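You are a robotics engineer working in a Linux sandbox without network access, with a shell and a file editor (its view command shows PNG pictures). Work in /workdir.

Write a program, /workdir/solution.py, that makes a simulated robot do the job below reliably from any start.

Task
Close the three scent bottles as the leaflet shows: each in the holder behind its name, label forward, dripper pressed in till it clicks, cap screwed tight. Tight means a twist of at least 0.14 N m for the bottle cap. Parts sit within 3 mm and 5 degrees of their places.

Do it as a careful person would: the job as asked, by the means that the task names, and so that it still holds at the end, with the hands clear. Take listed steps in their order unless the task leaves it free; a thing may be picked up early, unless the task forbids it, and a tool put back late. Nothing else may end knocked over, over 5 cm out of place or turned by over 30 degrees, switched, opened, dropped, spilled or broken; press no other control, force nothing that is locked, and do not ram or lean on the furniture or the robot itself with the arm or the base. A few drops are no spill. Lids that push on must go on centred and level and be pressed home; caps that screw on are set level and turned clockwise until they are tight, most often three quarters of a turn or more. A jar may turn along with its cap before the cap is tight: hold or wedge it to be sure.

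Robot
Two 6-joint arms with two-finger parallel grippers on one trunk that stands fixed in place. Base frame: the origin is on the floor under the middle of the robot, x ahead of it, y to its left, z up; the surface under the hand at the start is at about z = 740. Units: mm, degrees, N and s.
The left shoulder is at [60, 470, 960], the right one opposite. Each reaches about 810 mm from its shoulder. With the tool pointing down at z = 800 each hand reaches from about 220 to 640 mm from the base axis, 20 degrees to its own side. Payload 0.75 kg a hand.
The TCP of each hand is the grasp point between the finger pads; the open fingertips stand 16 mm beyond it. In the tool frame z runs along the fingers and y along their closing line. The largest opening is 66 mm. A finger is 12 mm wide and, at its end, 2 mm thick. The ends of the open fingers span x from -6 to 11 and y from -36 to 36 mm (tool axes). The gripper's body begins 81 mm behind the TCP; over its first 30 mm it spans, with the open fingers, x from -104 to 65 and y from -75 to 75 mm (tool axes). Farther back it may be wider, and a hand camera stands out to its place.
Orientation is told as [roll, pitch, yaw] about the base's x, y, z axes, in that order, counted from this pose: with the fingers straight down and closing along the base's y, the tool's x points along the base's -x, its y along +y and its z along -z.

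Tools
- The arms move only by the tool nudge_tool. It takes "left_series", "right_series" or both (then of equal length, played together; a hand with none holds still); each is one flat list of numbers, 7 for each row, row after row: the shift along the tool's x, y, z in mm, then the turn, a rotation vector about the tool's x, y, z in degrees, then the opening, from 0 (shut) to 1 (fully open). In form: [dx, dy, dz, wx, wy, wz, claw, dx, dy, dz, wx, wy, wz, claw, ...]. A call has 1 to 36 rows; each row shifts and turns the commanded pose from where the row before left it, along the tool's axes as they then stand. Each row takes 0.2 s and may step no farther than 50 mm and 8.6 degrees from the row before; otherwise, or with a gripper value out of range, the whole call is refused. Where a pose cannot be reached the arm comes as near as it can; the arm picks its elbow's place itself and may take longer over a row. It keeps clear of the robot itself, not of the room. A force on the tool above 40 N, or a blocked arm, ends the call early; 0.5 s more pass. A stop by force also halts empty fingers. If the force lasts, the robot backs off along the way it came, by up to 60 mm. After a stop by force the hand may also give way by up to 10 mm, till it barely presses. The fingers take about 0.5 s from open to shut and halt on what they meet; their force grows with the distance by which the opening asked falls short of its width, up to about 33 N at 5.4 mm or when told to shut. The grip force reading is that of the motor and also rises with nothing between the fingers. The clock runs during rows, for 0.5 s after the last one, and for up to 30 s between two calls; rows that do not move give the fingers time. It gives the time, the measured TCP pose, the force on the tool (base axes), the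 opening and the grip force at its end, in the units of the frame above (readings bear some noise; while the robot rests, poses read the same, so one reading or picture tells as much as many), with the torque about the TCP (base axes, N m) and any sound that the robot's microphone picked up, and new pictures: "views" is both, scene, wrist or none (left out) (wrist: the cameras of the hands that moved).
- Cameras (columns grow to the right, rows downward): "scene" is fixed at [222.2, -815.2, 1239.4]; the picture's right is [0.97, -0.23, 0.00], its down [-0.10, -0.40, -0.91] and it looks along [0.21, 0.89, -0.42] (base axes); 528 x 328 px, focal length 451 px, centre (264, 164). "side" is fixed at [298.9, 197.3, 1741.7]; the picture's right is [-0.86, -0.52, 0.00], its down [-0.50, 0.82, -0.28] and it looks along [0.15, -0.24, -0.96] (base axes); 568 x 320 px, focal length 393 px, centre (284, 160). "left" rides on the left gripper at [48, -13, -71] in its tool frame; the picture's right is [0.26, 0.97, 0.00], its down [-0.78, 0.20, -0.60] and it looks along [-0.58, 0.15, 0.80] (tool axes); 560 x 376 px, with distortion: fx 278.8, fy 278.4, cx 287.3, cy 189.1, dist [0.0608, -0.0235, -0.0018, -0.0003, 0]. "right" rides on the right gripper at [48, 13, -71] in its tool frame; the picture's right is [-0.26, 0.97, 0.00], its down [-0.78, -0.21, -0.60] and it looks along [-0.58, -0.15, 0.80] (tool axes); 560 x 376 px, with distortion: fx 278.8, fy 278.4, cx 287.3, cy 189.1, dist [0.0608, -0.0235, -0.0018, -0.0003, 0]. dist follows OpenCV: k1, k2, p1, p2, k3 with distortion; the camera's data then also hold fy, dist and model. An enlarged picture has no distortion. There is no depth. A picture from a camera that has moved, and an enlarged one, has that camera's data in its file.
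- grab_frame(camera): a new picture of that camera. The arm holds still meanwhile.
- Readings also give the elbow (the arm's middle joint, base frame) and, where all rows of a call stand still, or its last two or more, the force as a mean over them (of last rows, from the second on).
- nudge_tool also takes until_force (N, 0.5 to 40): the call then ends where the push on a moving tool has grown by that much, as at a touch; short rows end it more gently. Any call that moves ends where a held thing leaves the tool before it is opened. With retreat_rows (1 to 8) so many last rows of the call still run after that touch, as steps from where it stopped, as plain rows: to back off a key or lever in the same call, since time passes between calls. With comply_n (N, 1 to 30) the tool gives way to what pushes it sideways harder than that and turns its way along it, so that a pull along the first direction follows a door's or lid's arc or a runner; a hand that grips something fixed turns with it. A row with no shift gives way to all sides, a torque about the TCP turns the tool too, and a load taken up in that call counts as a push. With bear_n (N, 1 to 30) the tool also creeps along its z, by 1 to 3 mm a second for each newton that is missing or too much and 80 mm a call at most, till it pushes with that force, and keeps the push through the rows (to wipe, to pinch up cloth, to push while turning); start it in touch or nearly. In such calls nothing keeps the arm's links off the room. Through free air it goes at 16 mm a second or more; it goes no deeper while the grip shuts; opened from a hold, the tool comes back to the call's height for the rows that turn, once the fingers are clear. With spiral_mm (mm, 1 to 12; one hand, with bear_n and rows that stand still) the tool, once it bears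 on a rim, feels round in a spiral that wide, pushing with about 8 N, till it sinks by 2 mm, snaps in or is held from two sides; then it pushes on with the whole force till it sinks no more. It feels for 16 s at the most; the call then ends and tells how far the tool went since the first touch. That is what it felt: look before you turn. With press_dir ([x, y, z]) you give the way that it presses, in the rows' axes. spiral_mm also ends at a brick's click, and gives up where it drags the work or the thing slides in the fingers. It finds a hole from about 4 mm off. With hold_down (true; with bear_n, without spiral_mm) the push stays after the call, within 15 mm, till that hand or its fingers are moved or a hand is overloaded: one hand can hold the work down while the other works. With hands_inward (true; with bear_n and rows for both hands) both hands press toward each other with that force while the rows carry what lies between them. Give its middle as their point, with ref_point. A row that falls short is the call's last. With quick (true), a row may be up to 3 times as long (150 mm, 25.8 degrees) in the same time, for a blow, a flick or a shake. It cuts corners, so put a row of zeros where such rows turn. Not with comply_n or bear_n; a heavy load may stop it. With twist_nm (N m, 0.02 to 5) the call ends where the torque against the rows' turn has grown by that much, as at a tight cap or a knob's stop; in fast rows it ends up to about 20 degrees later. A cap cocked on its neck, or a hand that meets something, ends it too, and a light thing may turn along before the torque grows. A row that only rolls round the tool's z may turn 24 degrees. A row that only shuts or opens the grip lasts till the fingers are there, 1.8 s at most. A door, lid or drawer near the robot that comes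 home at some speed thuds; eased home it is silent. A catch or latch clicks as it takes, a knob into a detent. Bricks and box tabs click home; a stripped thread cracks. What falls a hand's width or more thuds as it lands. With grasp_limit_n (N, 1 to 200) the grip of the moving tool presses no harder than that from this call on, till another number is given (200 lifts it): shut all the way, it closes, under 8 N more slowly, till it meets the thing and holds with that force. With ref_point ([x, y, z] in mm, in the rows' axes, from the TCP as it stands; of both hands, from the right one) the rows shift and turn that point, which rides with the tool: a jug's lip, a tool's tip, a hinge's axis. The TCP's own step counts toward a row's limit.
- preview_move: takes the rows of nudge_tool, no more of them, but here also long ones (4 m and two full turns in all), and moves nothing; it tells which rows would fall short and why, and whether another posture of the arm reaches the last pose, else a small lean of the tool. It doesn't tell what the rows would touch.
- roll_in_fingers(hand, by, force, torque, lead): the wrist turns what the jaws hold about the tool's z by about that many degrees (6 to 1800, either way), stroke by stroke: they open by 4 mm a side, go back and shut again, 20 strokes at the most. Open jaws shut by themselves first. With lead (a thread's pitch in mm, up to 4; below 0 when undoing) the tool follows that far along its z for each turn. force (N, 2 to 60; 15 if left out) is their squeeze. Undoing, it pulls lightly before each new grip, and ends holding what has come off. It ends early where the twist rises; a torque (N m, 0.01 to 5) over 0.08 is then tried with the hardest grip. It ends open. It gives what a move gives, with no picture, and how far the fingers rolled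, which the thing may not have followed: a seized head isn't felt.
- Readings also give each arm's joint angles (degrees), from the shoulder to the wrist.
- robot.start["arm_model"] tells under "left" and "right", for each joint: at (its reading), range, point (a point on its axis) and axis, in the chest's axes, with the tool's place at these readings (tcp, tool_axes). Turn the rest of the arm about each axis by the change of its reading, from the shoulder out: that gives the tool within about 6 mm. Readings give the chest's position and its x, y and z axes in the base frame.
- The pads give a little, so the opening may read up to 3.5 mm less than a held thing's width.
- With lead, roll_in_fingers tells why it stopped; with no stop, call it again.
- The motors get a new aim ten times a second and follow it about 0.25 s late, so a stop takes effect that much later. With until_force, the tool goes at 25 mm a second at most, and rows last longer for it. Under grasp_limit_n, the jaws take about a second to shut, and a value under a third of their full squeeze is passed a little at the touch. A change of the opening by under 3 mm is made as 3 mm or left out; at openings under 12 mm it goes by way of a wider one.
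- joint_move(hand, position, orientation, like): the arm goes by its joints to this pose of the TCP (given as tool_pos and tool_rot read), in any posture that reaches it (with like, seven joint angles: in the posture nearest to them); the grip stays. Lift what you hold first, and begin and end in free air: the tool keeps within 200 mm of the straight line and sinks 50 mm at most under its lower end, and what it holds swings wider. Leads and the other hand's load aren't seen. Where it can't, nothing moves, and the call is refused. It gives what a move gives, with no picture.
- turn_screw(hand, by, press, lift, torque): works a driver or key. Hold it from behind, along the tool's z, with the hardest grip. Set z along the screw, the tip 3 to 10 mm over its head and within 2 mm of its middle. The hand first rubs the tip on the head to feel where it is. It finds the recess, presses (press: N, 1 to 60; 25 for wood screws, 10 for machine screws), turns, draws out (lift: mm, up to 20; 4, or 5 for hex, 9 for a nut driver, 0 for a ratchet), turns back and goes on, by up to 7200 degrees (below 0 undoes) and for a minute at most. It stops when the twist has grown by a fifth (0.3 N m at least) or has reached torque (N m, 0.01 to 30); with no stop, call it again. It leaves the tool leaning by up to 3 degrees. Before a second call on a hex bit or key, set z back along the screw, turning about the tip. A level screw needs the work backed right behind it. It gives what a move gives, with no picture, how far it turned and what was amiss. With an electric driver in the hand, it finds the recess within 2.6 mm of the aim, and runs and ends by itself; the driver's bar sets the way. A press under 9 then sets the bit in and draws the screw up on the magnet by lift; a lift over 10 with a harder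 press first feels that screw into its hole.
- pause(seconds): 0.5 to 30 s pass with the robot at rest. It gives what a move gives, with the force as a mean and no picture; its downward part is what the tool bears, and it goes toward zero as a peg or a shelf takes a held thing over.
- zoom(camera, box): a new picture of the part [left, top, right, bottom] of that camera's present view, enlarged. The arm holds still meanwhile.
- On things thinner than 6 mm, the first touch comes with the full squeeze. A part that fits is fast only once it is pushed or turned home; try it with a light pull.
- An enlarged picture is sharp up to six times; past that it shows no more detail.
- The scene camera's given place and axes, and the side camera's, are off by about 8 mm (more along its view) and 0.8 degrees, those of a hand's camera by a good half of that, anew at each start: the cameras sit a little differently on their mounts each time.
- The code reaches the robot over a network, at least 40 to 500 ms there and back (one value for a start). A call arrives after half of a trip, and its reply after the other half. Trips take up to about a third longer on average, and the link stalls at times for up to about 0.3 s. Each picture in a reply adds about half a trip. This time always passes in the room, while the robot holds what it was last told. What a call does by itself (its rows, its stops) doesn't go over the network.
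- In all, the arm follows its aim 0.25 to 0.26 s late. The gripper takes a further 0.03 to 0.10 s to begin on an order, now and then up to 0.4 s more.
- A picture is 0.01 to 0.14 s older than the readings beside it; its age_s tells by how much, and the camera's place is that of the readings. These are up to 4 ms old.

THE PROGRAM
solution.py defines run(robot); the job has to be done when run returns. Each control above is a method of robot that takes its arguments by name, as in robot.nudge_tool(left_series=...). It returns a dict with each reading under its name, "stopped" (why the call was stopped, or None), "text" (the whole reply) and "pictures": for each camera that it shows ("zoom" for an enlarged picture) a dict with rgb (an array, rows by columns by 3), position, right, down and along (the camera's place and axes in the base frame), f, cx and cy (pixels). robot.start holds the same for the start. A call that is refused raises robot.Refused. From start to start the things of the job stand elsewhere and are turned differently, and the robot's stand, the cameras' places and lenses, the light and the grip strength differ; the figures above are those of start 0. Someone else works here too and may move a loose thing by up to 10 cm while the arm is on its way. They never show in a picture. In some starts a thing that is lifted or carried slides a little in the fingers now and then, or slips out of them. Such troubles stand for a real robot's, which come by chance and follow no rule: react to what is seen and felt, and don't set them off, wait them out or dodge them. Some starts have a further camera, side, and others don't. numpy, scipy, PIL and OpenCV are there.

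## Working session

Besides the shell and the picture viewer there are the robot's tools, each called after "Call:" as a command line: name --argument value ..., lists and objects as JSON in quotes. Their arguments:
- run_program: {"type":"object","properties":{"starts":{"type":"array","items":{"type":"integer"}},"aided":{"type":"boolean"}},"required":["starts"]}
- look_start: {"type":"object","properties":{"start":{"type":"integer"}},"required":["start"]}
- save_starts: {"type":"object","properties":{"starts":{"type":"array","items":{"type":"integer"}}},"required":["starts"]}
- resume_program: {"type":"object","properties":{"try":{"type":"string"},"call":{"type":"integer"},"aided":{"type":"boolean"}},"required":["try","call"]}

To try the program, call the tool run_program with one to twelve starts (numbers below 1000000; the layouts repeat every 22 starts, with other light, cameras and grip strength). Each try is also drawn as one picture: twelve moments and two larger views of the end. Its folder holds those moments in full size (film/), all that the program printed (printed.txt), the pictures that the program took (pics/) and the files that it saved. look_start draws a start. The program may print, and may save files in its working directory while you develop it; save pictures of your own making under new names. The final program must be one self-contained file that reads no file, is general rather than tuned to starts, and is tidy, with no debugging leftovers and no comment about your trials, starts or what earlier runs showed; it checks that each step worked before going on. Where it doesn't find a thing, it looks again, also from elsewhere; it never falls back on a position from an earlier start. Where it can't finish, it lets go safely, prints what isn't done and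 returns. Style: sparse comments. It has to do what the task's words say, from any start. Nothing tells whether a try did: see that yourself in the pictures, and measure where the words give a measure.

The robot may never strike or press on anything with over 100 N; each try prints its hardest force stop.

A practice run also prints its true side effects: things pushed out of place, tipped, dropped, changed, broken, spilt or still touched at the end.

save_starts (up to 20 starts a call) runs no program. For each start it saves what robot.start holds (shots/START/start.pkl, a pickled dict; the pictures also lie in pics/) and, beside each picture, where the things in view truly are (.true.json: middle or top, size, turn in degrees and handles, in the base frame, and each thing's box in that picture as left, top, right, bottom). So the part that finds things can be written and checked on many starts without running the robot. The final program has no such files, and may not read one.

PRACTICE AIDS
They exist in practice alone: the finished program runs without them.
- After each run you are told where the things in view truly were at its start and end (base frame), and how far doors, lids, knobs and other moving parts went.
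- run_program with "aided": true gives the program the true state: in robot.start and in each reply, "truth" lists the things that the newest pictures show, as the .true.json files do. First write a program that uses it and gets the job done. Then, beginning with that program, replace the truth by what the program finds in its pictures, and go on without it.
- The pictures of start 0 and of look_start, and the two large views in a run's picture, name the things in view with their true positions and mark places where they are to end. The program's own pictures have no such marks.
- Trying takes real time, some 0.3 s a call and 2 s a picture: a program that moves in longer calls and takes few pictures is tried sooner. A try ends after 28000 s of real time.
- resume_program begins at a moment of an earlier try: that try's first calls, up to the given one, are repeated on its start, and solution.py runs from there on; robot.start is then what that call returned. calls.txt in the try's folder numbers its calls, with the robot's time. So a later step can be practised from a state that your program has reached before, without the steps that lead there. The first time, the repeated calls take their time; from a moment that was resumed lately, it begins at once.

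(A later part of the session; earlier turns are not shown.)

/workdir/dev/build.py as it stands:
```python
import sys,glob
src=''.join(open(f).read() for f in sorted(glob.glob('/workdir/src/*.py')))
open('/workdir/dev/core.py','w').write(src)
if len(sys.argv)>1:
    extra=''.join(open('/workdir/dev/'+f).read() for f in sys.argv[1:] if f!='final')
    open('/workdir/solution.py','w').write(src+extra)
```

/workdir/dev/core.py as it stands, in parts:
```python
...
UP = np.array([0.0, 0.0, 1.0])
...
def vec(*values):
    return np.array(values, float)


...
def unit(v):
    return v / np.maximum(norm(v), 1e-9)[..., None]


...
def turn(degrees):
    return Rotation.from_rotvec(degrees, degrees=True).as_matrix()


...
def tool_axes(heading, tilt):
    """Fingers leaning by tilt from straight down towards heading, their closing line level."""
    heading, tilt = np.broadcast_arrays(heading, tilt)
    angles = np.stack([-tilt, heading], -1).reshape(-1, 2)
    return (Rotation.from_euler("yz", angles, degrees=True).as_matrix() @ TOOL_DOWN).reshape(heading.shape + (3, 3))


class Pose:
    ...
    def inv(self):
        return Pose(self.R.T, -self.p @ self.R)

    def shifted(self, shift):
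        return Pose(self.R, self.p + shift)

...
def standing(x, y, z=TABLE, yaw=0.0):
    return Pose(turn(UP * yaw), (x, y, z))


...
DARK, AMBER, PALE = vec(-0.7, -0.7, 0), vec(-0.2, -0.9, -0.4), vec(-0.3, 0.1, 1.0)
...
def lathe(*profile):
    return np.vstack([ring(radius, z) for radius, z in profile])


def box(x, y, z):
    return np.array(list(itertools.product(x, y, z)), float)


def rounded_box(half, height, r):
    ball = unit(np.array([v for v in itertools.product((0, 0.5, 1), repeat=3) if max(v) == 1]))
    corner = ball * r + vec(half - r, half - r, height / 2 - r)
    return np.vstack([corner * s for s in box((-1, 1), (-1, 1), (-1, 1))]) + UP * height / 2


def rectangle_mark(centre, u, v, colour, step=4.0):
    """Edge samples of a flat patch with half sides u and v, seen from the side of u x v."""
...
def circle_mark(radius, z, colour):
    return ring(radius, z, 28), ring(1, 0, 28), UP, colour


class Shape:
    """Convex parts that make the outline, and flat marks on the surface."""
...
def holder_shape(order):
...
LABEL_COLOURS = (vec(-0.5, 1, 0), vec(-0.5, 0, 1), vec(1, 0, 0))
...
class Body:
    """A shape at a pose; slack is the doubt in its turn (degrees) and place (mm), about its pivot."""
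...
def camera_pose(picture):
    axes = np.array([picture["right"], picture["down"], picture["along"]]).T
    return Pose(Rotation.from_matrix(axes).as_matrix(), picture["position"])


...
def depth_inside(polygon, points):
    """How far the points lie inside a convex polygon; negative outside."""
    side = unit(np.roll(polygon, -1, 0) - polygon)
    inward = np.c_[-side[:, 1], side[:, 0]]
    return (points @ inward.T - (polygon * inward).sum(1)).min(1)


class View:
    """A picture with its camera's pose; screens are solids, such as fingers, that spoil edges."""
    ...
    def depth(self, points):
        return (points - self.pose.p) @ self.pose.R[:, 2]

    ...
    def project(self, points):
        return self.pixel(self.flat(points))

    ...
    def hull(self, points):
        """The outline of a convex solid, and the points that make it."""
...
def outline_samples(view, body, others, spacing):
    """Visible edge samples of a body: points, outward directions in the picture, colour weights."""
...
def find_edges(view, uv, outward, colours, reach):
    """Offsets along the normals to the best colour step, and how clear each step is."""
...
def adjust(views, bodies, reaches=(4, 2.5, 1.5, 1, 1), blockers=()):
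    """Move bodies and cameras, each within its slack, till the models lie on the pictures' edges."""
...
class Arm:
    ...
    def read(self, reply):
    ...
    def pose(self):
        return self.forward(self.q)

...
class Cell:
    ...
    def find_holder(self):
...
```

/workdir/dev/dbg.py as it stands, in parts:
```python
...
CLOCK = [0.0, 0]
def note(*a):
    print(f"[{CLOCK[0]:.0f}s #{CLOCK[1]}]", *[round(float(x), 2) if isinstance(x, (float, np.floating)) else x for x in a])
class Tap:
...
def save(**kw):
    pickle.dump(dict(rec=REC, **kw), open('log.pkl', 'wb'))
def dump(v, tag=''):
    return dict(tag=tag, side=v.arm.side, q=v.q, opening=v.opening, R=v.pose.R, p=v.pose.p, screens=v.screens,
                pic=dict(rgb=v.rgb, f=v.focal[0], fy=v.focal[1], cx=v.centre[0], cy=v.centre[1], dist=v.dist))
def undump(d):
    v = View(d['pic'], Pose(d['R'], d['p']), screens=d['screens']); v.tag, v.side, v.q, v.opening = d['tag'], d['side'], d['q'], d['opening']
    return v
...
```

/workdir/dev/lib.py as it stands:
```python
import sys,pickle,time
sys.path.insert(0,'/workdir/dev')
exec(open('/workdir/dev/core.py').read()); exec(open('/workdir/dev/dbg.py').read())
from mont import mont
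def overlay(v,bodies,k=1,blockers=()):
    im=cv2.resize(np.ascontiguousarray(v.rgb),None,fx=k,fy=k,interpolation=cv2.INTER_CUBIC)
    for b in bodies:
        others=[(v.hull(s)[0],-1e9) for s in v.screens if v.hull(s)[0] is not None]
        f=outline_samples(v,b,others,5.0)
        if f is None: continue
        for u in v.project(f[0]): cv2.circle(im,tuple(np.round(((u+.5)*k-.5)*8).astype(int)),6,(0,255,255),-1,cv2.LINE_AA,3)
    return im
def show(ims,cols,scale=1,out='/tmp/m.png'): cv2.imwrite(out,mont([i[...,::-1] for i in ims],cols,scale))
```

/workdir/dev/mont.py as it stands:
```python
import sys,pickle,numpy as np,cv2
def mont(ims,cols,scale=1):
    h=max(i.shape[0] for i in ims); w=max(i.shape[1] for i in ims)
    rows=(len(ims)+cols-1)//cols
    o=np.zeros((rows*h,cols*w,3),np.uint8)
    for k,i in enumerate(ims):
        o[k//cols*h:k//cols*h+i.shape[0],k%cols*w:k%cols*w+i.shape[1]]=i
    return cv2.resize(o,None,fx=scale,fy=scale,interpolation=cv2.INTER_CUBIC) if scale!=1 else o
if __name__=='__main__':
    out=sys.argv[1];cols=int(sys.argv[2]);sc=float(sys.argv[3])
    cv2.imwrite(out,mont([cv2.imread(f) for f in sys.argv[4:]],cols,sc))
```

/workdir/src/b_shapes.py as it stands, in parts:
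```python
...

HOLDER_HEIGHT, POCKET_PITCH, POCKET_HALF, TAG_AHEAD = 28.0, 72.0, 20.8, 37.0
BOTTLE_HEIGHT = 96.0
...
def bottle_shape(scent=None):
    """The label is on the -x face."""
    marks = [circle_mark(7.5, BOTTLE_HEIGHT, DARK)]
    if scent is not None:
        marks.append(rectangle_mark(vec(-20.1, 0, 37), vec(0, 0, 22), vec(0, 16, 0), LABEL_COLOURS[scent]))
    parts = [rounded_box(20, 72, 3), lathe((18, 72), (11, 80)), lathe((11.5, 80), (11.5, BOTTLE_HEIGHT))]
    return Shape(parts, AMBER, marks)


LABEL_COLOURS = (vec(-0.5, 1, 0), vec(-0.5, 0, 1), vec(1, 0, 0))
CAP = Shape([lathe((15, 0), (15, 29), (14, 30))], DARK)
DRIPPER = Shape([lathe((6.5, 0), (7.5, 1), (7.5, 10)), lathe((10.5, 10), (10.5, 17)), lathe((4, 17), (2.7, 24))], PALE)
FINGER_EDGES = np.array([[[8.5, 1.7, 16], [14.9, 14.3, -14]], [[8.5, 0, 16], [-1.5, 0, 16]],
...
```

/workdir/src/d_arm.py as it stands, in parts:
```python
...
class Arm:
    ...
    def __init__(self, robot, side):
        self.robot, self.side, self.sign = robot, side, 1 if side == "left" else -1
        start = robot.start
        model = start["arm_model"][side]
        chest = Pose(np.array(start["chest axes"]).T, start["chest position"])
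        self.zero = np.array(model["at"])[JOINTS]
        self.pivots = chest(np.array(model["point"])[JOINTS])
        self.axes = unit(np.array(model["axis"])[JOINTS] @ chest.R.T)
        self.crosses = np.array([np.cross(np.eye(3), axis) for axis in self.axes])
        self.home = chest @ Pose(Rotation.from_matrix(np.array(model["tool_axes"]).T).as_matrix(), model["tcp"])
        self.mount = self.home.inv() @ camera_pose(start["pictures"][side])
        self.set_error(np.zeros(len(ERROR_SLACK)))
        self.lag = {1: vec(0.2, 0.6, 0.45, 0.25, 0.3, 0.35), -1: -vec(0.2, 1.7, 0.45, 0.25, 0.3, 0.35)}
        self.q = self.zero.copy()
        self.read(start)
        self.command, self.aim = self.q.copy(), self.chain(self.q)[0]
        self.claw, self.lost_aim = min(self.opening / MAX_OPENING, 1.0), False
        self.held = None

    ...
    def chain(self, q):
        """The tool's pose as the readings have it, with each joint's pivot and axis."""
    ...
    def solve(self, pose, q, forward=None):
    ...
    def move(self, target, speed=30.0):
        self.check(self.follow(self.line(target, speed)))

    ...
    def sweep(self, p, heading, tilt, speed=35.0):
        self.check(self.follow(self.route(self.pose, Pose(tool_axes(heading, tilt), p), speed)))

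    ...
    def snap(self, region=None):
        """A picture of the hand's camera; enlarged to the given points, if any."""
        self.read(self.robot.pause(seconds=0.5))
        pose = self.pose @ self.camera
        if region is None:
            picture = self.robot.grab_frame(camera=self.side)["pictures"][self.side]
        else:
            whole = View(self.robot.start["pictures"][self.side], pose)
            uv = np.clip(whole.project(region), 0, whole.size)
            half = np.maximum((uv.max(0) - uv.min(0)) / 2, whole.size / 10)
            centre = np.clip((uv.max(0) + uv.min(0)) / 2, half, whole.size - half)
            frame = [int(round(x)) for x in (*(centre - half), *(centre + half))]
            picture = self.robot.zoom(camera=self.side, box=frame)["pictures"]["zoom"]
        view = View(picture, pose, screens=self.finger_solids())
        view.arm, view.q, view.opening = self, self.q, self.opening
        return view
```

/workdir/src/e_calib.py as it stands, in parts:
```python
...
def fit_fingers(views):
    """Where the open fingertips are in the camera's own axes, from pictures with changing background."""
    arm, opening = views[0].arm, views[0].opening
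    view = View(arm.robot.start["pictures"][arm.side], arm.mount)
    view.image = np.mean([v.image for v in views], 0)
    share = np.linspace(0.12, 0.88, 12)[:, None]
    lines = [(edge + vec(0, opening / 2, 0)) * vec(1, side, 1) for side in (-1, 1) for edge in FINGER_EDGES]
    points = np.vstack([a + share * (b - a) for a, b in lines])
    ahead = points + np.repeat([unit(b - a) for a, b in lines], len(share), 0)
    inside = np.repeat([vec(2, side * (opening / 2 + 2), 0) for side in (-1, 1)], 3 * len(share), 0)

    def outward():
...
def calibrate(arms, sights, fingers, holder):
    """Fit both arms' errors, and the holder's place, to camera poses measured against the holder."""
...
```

View /tmp/m.png

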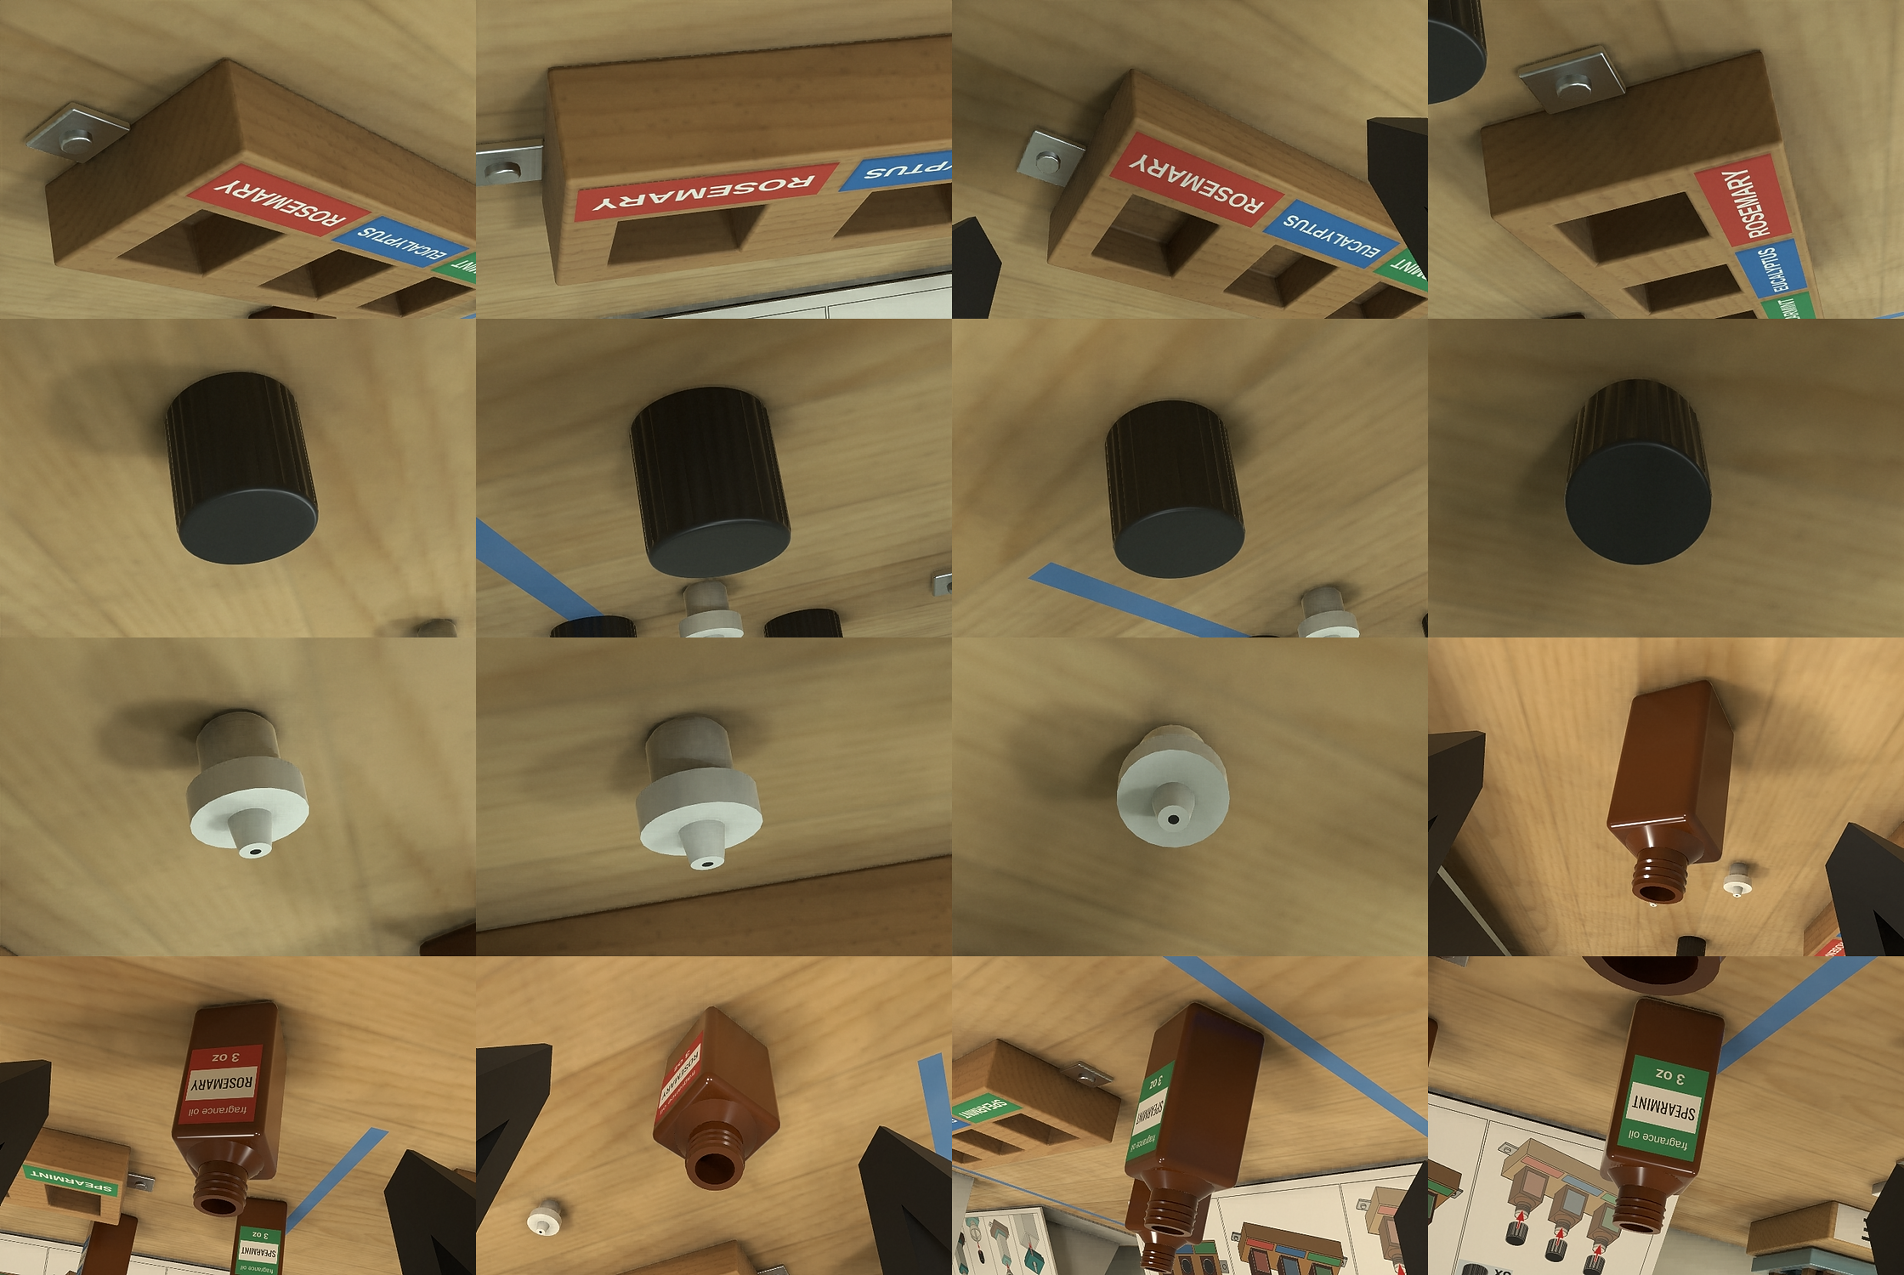

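```bash
cd /workdir && cat > dev/shapefit.py <<'E'
exec(open('/workdir/dev/lib.py').read())
L=pickle.load(open('/workdir/runs/008_start0/log.pkl','rb'))
V=[undump(d) for d in L['views']]
def fit(tag,make,x0,pose,yaw=0,names=''):
    vs=[v for v in V if v.tag==tag]
    x=np.array(x0,float)
    b=Body(make(x),pose,(0,0,yaw,5,5,3))
    for v in vs: v.slack=vec(.1,.1,.1,.3,.3,.3)
    adjust(vs,[b],(5,3,2,1.5,1))
    for it in range(6):
        E=[]
        for v in vs:
            others=[(v.hull(s)[0],-1e9) for s in v.screens if v.hull(s)[0] is not None]
            P,o,c=outline_samples(v,b,others,4.0); zoom=v.focal[0]/np.median(v.depth(P))
            off,cl=find_edges(v,v.project(P),o,c,(1.5 if it<3 else .7)*zoom)
            E.append((v,((v.project(P)+off[:,None]*o-v.centre)/v.focal)[cl>.5],np.median(v.depth(P))))
        def res(y):
            sh=make(y[:len(x)]); P=b.pose.shifted(y[len(x):len(x)+3]); out=[]
            for v,xy,d in E:
                s=np.max([depth_inside(v.hull(P(p))[0],xy) for p in sh.parts],0)*d
                for w,o,f,c in sh.marks:
                    if unit(v.pose.p-P(w).mean(0))@(P.R@f)>.22:
                        W=P(np.vstack([w,w+.001*f])); m=depth_inside(v.hull(W)[0],xy)*d if len(w)==28 else depth_inside(v.hull(P(sh.patch))[0],xy)*d
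                        s=np.where(np.abs(m)<np.abs(s),m,s)
                out.append(s)
            return np.r_[np.concatenate(out),(y[:len(x)]-x0)*.05]
        r=least_squares(res,np.r_[x,0,0,0],loss='cauchy',f_scale=.1,diff_step=None,x_scale=1)
        x=r.x[:len(x)]; b.shape=make(x); b.pose=b.pose.shifted(r.x[len(x):]); adjust(vs,[b],(1,.7))
    print(tag,dict(zip(names.split(),x.round(2))),b.pose.p,b.pose.yaw,b.match,np.median(np.abs(r.fun)))
    return [overlay(v,[b]) for v in vs]
ims=[]
ims+=fit('cap',lambda x:Shape([lathe((x[0],0),(x[0],x[1]-x[2]),(x[0]-x[2],x[1]))],DARK),[15,30,.6],standing(388,-213,738),0,'r h ch')[:2]
ims+=fit('drip',lambda x:Shape([lathe((x[0],0),(x[1],x[2]),(x[1],x[3])),lathe((x[4],x[3]),(x[4],x[5])),lathe((x[6],x[5]),(x[7],x[8]))],PALE),[6.5,7.3,1.5,10,10.5,17,4,2.7,24],standing(405,-26,738),0,'r0 r1 z1 z2 rf z3 rn0 rn1 h')
def bottle(x,sc):
    sh=Shape([rounded_box(x[0],x[1],x[2]),lathe((x[3],x[1]),(x[4],x[5])),lathe((x[4],x[5]),(x[4],x[11])),lathe((x[6],x[11]),(x[6],x[12])),lathe((x[4],x[12]),(x[4],96))],AMBER,
      [circle_mark(x[7],96,DARK),rectangle_mark(vec(-20.1,0,x[8]),vec(0,0,x[9]),vec(0,x[10],0),LABEL_COLOURS[sc])])
    sh.patch=box((-20.1,-20.11),(-x[10],x[10]),(x[8]-x[9],x[8]+x[9])); return sh
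x0=[20,74,2.5,18,10.5,82,11.5,7.5,45,22,16,84,95]; nm='half h r rc rn zc rt rm lz lh lw t0 t1'
ims+=fit('bottle',lambda x:bottle(x,2),x0,standing(351,125,738,27),5,nm)
ims+=fit('bottle2',lambda x:bottle(x,0),x0,standing(539,193,738,13),5,nm)
show(ims,4,.85)
E
python3 dev/shapefit.py
```

```text
cap {'r': np.float64(15.23), 'h': np.float64(29.7), 'ch': np.float64(1.09)} [ 388.34 -216.3   737.2 ] 0.0 0.9731800766283525 0.04803753082030124
drip {'r0': np.float64(6.22), 'r1': np.float64(7.19), 'z1': np.float64(1.39), 'z2': np.float64(11.66), 'rf': np.float64(10.37), 'z3': np.float64(17.83), 'rn0': np.float64(4.1), 'rn1': np.float64(2.8), 'h': np.float64(23.75)} [404.45 -28.66 737.57] 0.0 0.9268047999980275 0.026862172465029123
bottle {'half': np.float64(20.18), 'h': np.float64(73.88), 'r': np.float64(4.36), 'rc': np.float64(17.23), 'rn': np.float64(10.78), 'zc': np.float64(79.7), 'rt': np.float64(11.3), 'rm': np.float64(7.48), 'lz': np.float64(47.22), 'lh': np.float64(20.08), 'lw': np.float64(15.86), 't0': np.float64(84.0), 't1': np.float64(94.1)} [351.09 121.82 734.9 ] 26.793070839059084 0.9352859823865897 0.054128247177127595
bottle2 {'half': np.float64(19.74), 'h': np.float64(74.78), 'r': np.float64(3.14), 'rc': np.float64(17.64), 'rn': np.float64(13.06), 'zc': np.float64(79.23), 'rt': np.float64(10.54), 'rm': np.float64(7.5), 'lz': np.float64(45.75), 'lh': np.float64(22.75), 'lw': np.float64(16.11), 't0': np.float64(84.15), 't1': np.float64(94.77)} [539.31 190.5  737.22] 13.865908654538432 0.8135369071978387 0.08031205592795757
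```

View /tmp/m.png

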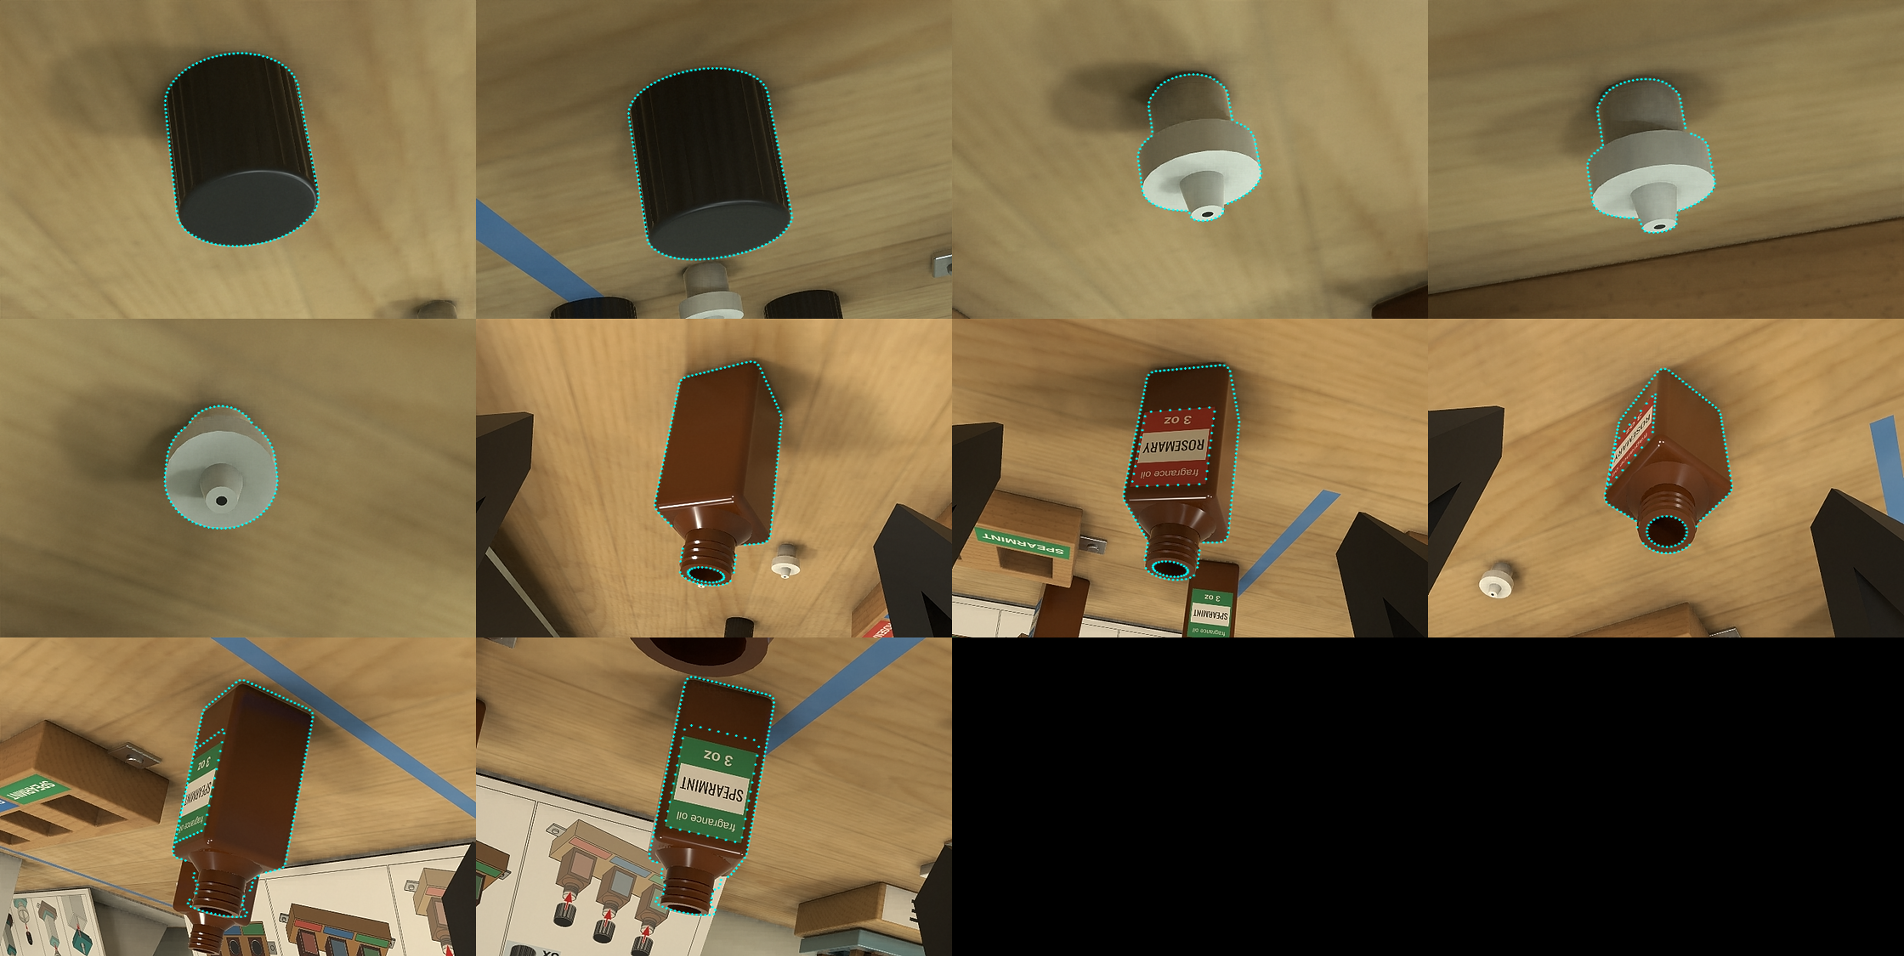

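```bash
cd /workdir && python3 - <<'E'
src=open('/workdir/dev/shapefit.py').read()
exec(src[:src.index('ims=[]')])
exec(src[src.index('def bottle(x'):src.index('x0=[20')])
x0=[20,74,3,18,10.5,80,11.4,7.5,47.5,20,16,84,94.5]; nm='half h r rc rn zc rt rm lz lh lw t0 t1'
V=[v for v in V if v.tag!='bottle2' or v is V[-1]]
ims=fit('bottle',lambda x:bottle(x,2),x0,standing(351,122,736,27),5,nm)
ims+=fit('bottle2',lambda x:bottle(x,0),x0,standing(539,190.5,737,13),5,nm)
ims=[i[:,150:410] for i in ims]
show(ims,4,1.9)
# holder: height and pocket floor
H=Pose(*L['holder']); hb=Body(holder_shape((0,1,2)),H); out=[]
for v in V:
    if v.tag=='holder':
        v.slack=vec(1,1,1,3,3,3); adjust([v],[hb],(2,1,1))
        im=cv2.resize(np.ascontiguousarray(v.rgb),None,fx=1.6,fy=1.6,interpolation=cv2.INTER_CUBIC)
        def line(a,b,c):
            u=v.project(H(np.linspace(a,b,25)))
            for p in u: cv2.circle(im,tuple(np.round(((p+.5)*1.6-.5)*8).astype(int)),7,c,-1,cv2.LINE_AA,3)
        for z,c in((28,(0,255,255)),(-2,(0,255,0))):
            line(vec(-52,-108,z),vec(-52,108,z),c);line(vec(-52,-108,z),vec(34,-108,z),c)
        for z,c in((28,(0,255,255)),(2,(255,255,0)),(4,(255,0,255))):
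            if z<28 and abs(v.pose.R[2,2])<.6: continue
            line(vec(20.8,-72-20.8,z),vec(20.8,-72+20.8,z),c);line(vec(-20.8,-72+20.8,z),vec(20.8,-72+20.8,z),c)
        out.append(im)
show(out,2,1,'/tmp/m2.png')
E
```

```text
bottle {'half': np.float64(20.17), 'h': np.float64(73.94), 'r': np.float64(4.47), 'rc': np.float64(18.0), 'rn': np.float64(10.74), 'zc': np.float64(80.0), 'rt': np.float64(11.29), 'rm': np.float64(7.46), 'lz': np.float64(47.28), 'lh': np.float64(20.06), 'lw': np.float64(15.99), 't0': np.float64(84.07), 't1': np.float64(93.78)} [350.99 121.88 735.03] 26.934220948976733 0.9607685828993324 0.05351268476718675
bottle2 {'half': np.float64(19.65), 'h': np.float64(74.63), 'r': np.float64(4.61), 'rc': np.float64(18.73), 'rn': np.float64(10.2), 'zc': np.float64(80.01), 'rt': np.float64(10.72), 'rm': np.float64(7.5), 'lz': np.float64(48.54), 'lh': np.float64(19.77), 'lw': np.float64(15.89), 't0': np.float64(84.0), 't1': np.float64(94.5)} [536.13 189.57 738.34] 14.10169002898713 0.926829268292683 0.04076395246592424
```

View /tmp/m.png

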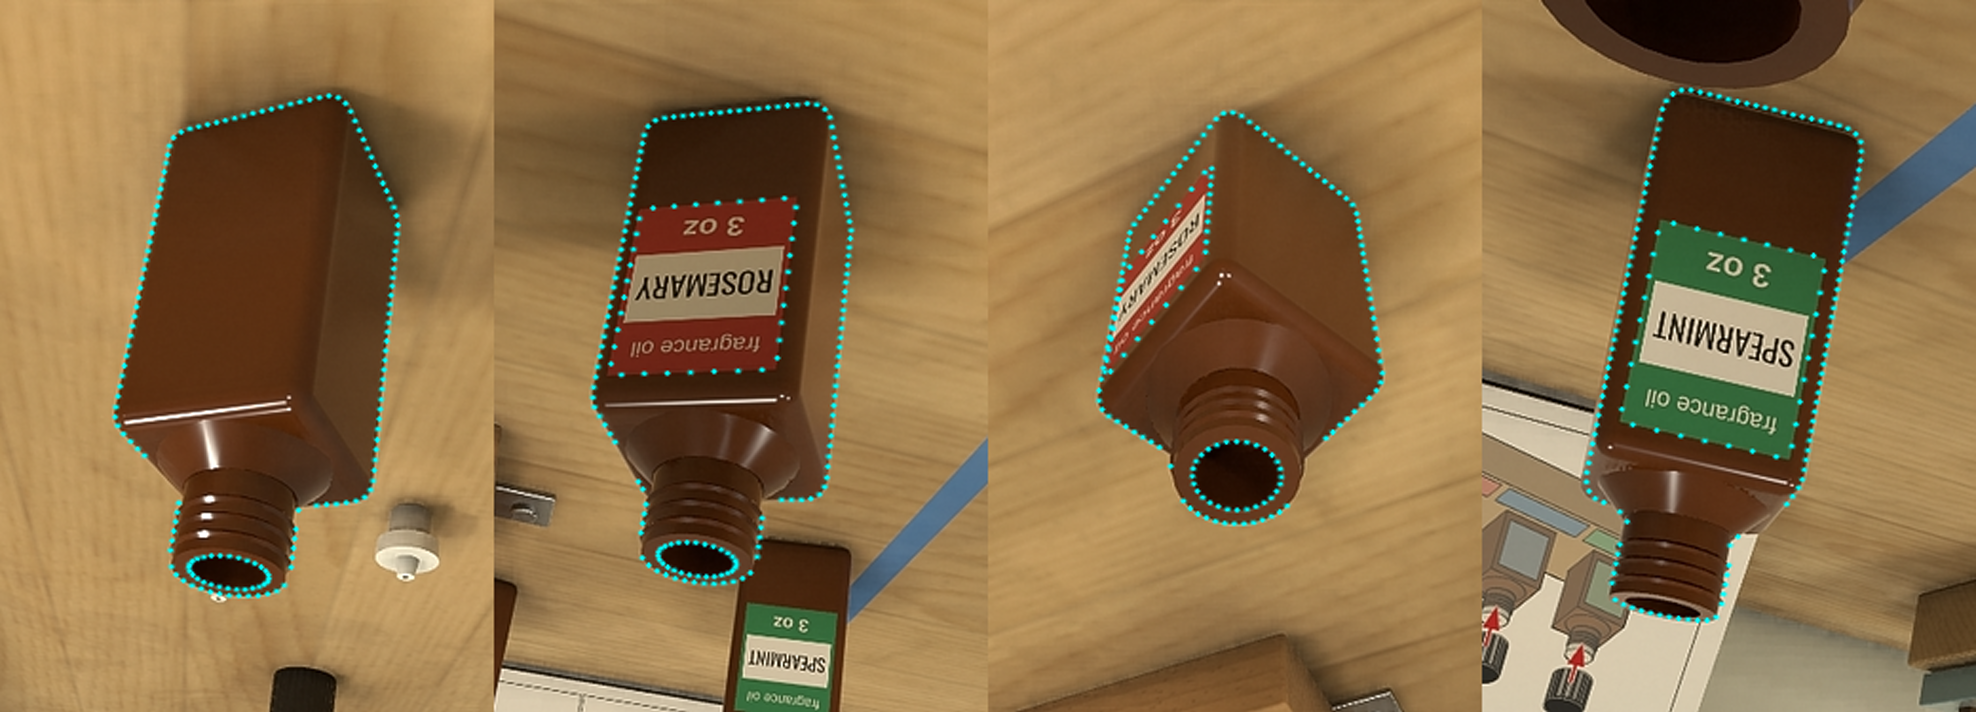

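View /tmp/m2.png

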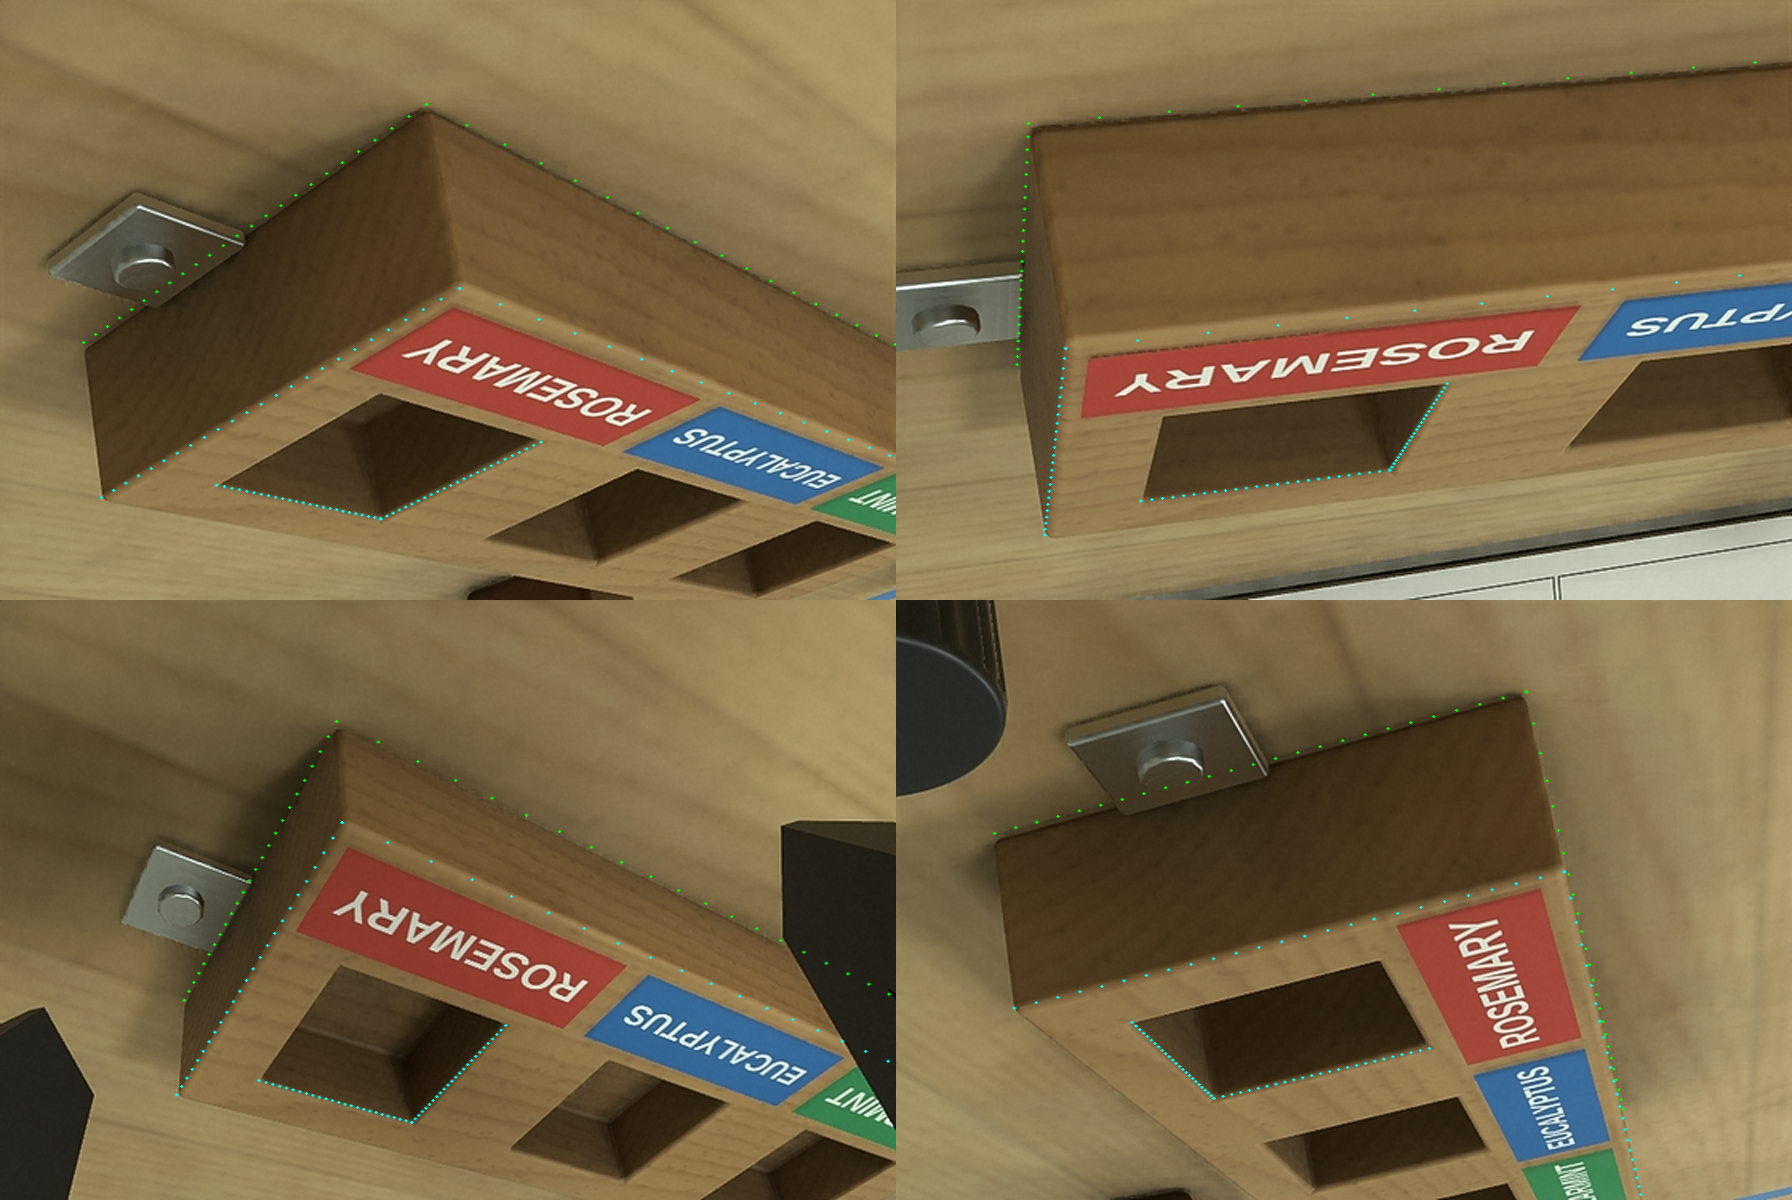

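```bash
cd /workdir && python3 - <<'E'
s=open('src/b_shapes.py').read()
s=s.replace("TAG_AHEAD = 28.0,","TAG_AHEAD = 30.0,")
s=s.replace("vec(-20.1, 0, 37), vec(0, 0, 22)","vec(-20.1, 0, 47.7), vec(0, 0, 20)")
s=s.replace("parts = [rounded_box(20, 72, 3), lathe((18, 72), (11, 80)), lathe((11.5, 80), (11.5, BOTTLE_HEIGHT))]",
 "parts = [rounded_box(20, 74, 4), lathe((18, 74), (10.7, 80)),\n             lathe((10.7, 80), (11.2, 84), (11.2, 94), (10.7, BOTTLE_HEIGHT))]")
s=s.replace("CAP = Shape([lathe((15, 0), (15, 29), (14, 30))], DARK)","CAP = Shape([lathe((15.2, 0), (15.2, 28.7), (14.1, 29.8))], DARK)")
s=s.replace("DRIPPER = Shape([lathe((6.5, 0), (7.5, 1), (7.5, 10)), lathe((10.5, 10), (10.5, 17)), lathe((4, 17), (2.7, 24))], PALE)",
"DRIPPER = Shape([lathe((6.2, 0), (7.2, 1.5), (7.2, 12)), lathe((10.4, 12), (10.4, 18)), lathe((4.1, 18), (2.8, 24))], PALE)")
open('src/b_shapes.py','w').write(s)
s=open('src/d_arm.py').read()
s=s.replace('''        self.mount = self.home.inv() @ camera_pose(start["pictures"][side])''','''        self.first_picture = start["pictures"][side]
        self.mount = self.home.inv() @ camera_pose(self.first_picture)''')
s=s.replace('View(self.robot.start["pictures"][self.side], pose)','View(self.first_picture, pose)')
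open('src/d_arm.py','w').write(s)
s=open('src/e_calib.py').read()
s=s.replace('View(arm.robot.start["pictures"][arm.side], arm.mount)','View(arm.first_picture, arm.mount)')
open('src/e_calib.py','w').write(s)
E
cat >> dev/dbg.py <<'E'
class Pk(pickle.Pickler):
    def persistent_id(s, o):
        if isinstance(o, Tap): return ('robot',)
        if isinstance(o, type) and o.__name__ in globals() and globals()[o.__name__] is o and o.__module__ == Pose.__module__: return ('class', o.__name__)
        for n in ('CAP', 'DRIPPER'):
            if o is globals()[n]: return ('class', n)
    def reducer_override(s, o):
        if type(o).__name__ == 'View':
            return (object.__new__, (type(o),), {k: v for k, v in o.__dict__.items() if k != 'image'})
        return NotImplemented
def checkpoint(obj):
    Pk(open(f'state{CLOCK[1]}.pkl', 'wb')).dump((CLOCK, obj)); note('CHECKPOINT')
def restore(robot, path):
    class Up(pickle.Unpickler):
        def persistent_load(s, i): return robot if i[0] == 'robot' else globals()[i[1]]
    clock, obj = Up(open(path, 'rb')).load(); CLOCK[:] = clock
    return obj
View.__getattr__ = lambda s, n: s.__dict__.setdefault('image', cv2.GaussianBlur(s.rgb.astype(np.float32), (0, 0), 0.7)) if n == 'image' else object.__getattribute__(s, n)
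E
cat > dev/t3.py <<'E'
def run(robot):
    robot=Tap(robot);c=Cell(robot);T=[]
    try:
        c.find_holder();c.calibrate();checkpoint(c)
        L,a=c.arms
        P=Pose(tool_axes(45,30),(538,-33,880));a.sweep(P.p+UP*30,45,30);a.move(P,10)
        def step(tag,row,still=4):
            row=np.array(row,float)
            a.aim=Pose(a.aim.R@turn(row[3:]),a.aim.p+a.aim.R@row[:3]);a.command=a.solve(a.aim,a.command,lambda q:a.chain(q)[0])
            a.read(robot.nudge_tool(right_series=[*row.tolist(),1]+[0,0,0,0,0,0,1]*still))
            T.append((tag,a.command,a.q,a.force,a.torque))
        a.read(robot.pause(seconds=8))
        for i in range(4): step('zero',[0]*6)
        for i in range(24): step('x.1',[.1 if i<12 else -.1,0,0,0,0,0])
        for i in range(24): step('ry',[0,0,0,0,.05 if i<12 else -.05,0])
        for i in range(24): step('y.2',[0,.2 if i<12 else -.2,0,0,0,0])
        for i in range(10): step('tiny',[.01*(-1)**i,0,0,0,0,0])
        for i in range(24): step('z1',[0,0,1 if i<12 else -1,0,0,0])
    except Exception: traceback.print_exc(file=__import__('sys').stdout)
    save(T=T)
E
python3 dev/build.py dbg.py t3.py
```

```text
(no output)
```

Call:
run_program --starts '[0]' --aided true

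```text
start 0: the program ran to its end; ended at 284 s after 165 calls; force stops 0; side effects: none; picture: runs/009_start0/film.png
truly, at the start (base frame, mm): spearmint scent bottle middle [539.0, 193.0, 788.0], turned -77.0 degrees; eucalyptus scent bottle middle [631.0, 71.0, 788.0], turned -12.0 degrees; rosemary scent bottle middle [351.0, 125.0, 788.0], turned -63.0 degrees; dripper middle [405.0, -26.0, 752.0], turned -77.0 degrees; bottle cap middle [388.0, -213.0, 755.0], turned 76.0 degrees; dripper middle [344.0, -68.0, 752.0], turned 115.0 degrees; bottle cap middle [554.0, -212.0, 755.0], turned 72.0 degrees; dripper middle [489.0, -237.0, 752.0], turned 102.0 degrees; bottle cap middle [507.0, -283.0, 755.0], turned 104.0 degrees; foot cup middle [448.0, -410.0, 752.0], turned -86.0 degrees; square tube middle [618.0, -330.0, 790.0], turned -87.0 degrees
truly, at the end (base frame, mm): spearmint scent bottle middle [539.0, 193.0, 788.0], turned -77.0 degrees; eucalyptus scent bottle middle [631.0, 71.0, 788.0], turned -12.0 degrees; rosemary scent bottle middle [351.0, 125.0, 788.0], turned -63.0 degrees; dripper middle [405.0, -26.0, 752.0], turned -77.0 degrees; bottle cap middle [388.0, -213.0, 755.0], turned 76.0 degrees; dripper middle [344.0, -68.0, 752.0], turned 115.0 degrees; bottle cap middle [554.0, -212.0, 755.0], turned 72.0 degrees; dripper middle [489.0, -237.0, 752.0], turned 102.0 degrees; bottle cap middle [507.0, -283.0, 755.0], turned 104.0 degrees; notched rail middle [423.0, 355.0, 750.0], turned -90.0 degrees; notched rail middle [475.0, 355.0, 750.0], turned -90.0 degrees; light slat middle [448.0, 478.0, 749.0], turned 0.0 degrees; scent bottle leaflet middle [819.0, 77.0, 873.0], turned -85.0 degrees; light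 slat middle [448.0, 526.0, 749.0], turned 0.0 degrees; square tube middle [618.0, -330.0, 790.0], turned -87.0 degrees; dark slat middle [448.0, 574.0, 749.0], turned 0.0 degrees
[83s #52] calibration [0.55 0.55 0.86 0.37 0.78 0.59 0.75 0.52 0.42 0.32 0.71 0.59 0.61 0.94 0.71 0.34] [537.56 -33.4  740.  ] -0.03 [-0.96  0.34 -0.25  3.71  1.01  1.79 -0.02 -0.02  0.02 -0.14 -0.81  0.01  0.42  1.48 -5.16 -0.19  0.41  0.06 -3.06 -0.53  3.21 -0.2  -0.02  0.23] [ 0.8  -0.53 -0.62 -2.36  1.39 -1.44 -0.    0.02 -0.19 -0.45 -0.09  0.01 -0.42 -1.48 -5.35 -0.22  0.01 -0.39 -9.63 -2.32 11.27  0.28  0.37  0.33]
[83s #52] CHECKPOINT
```

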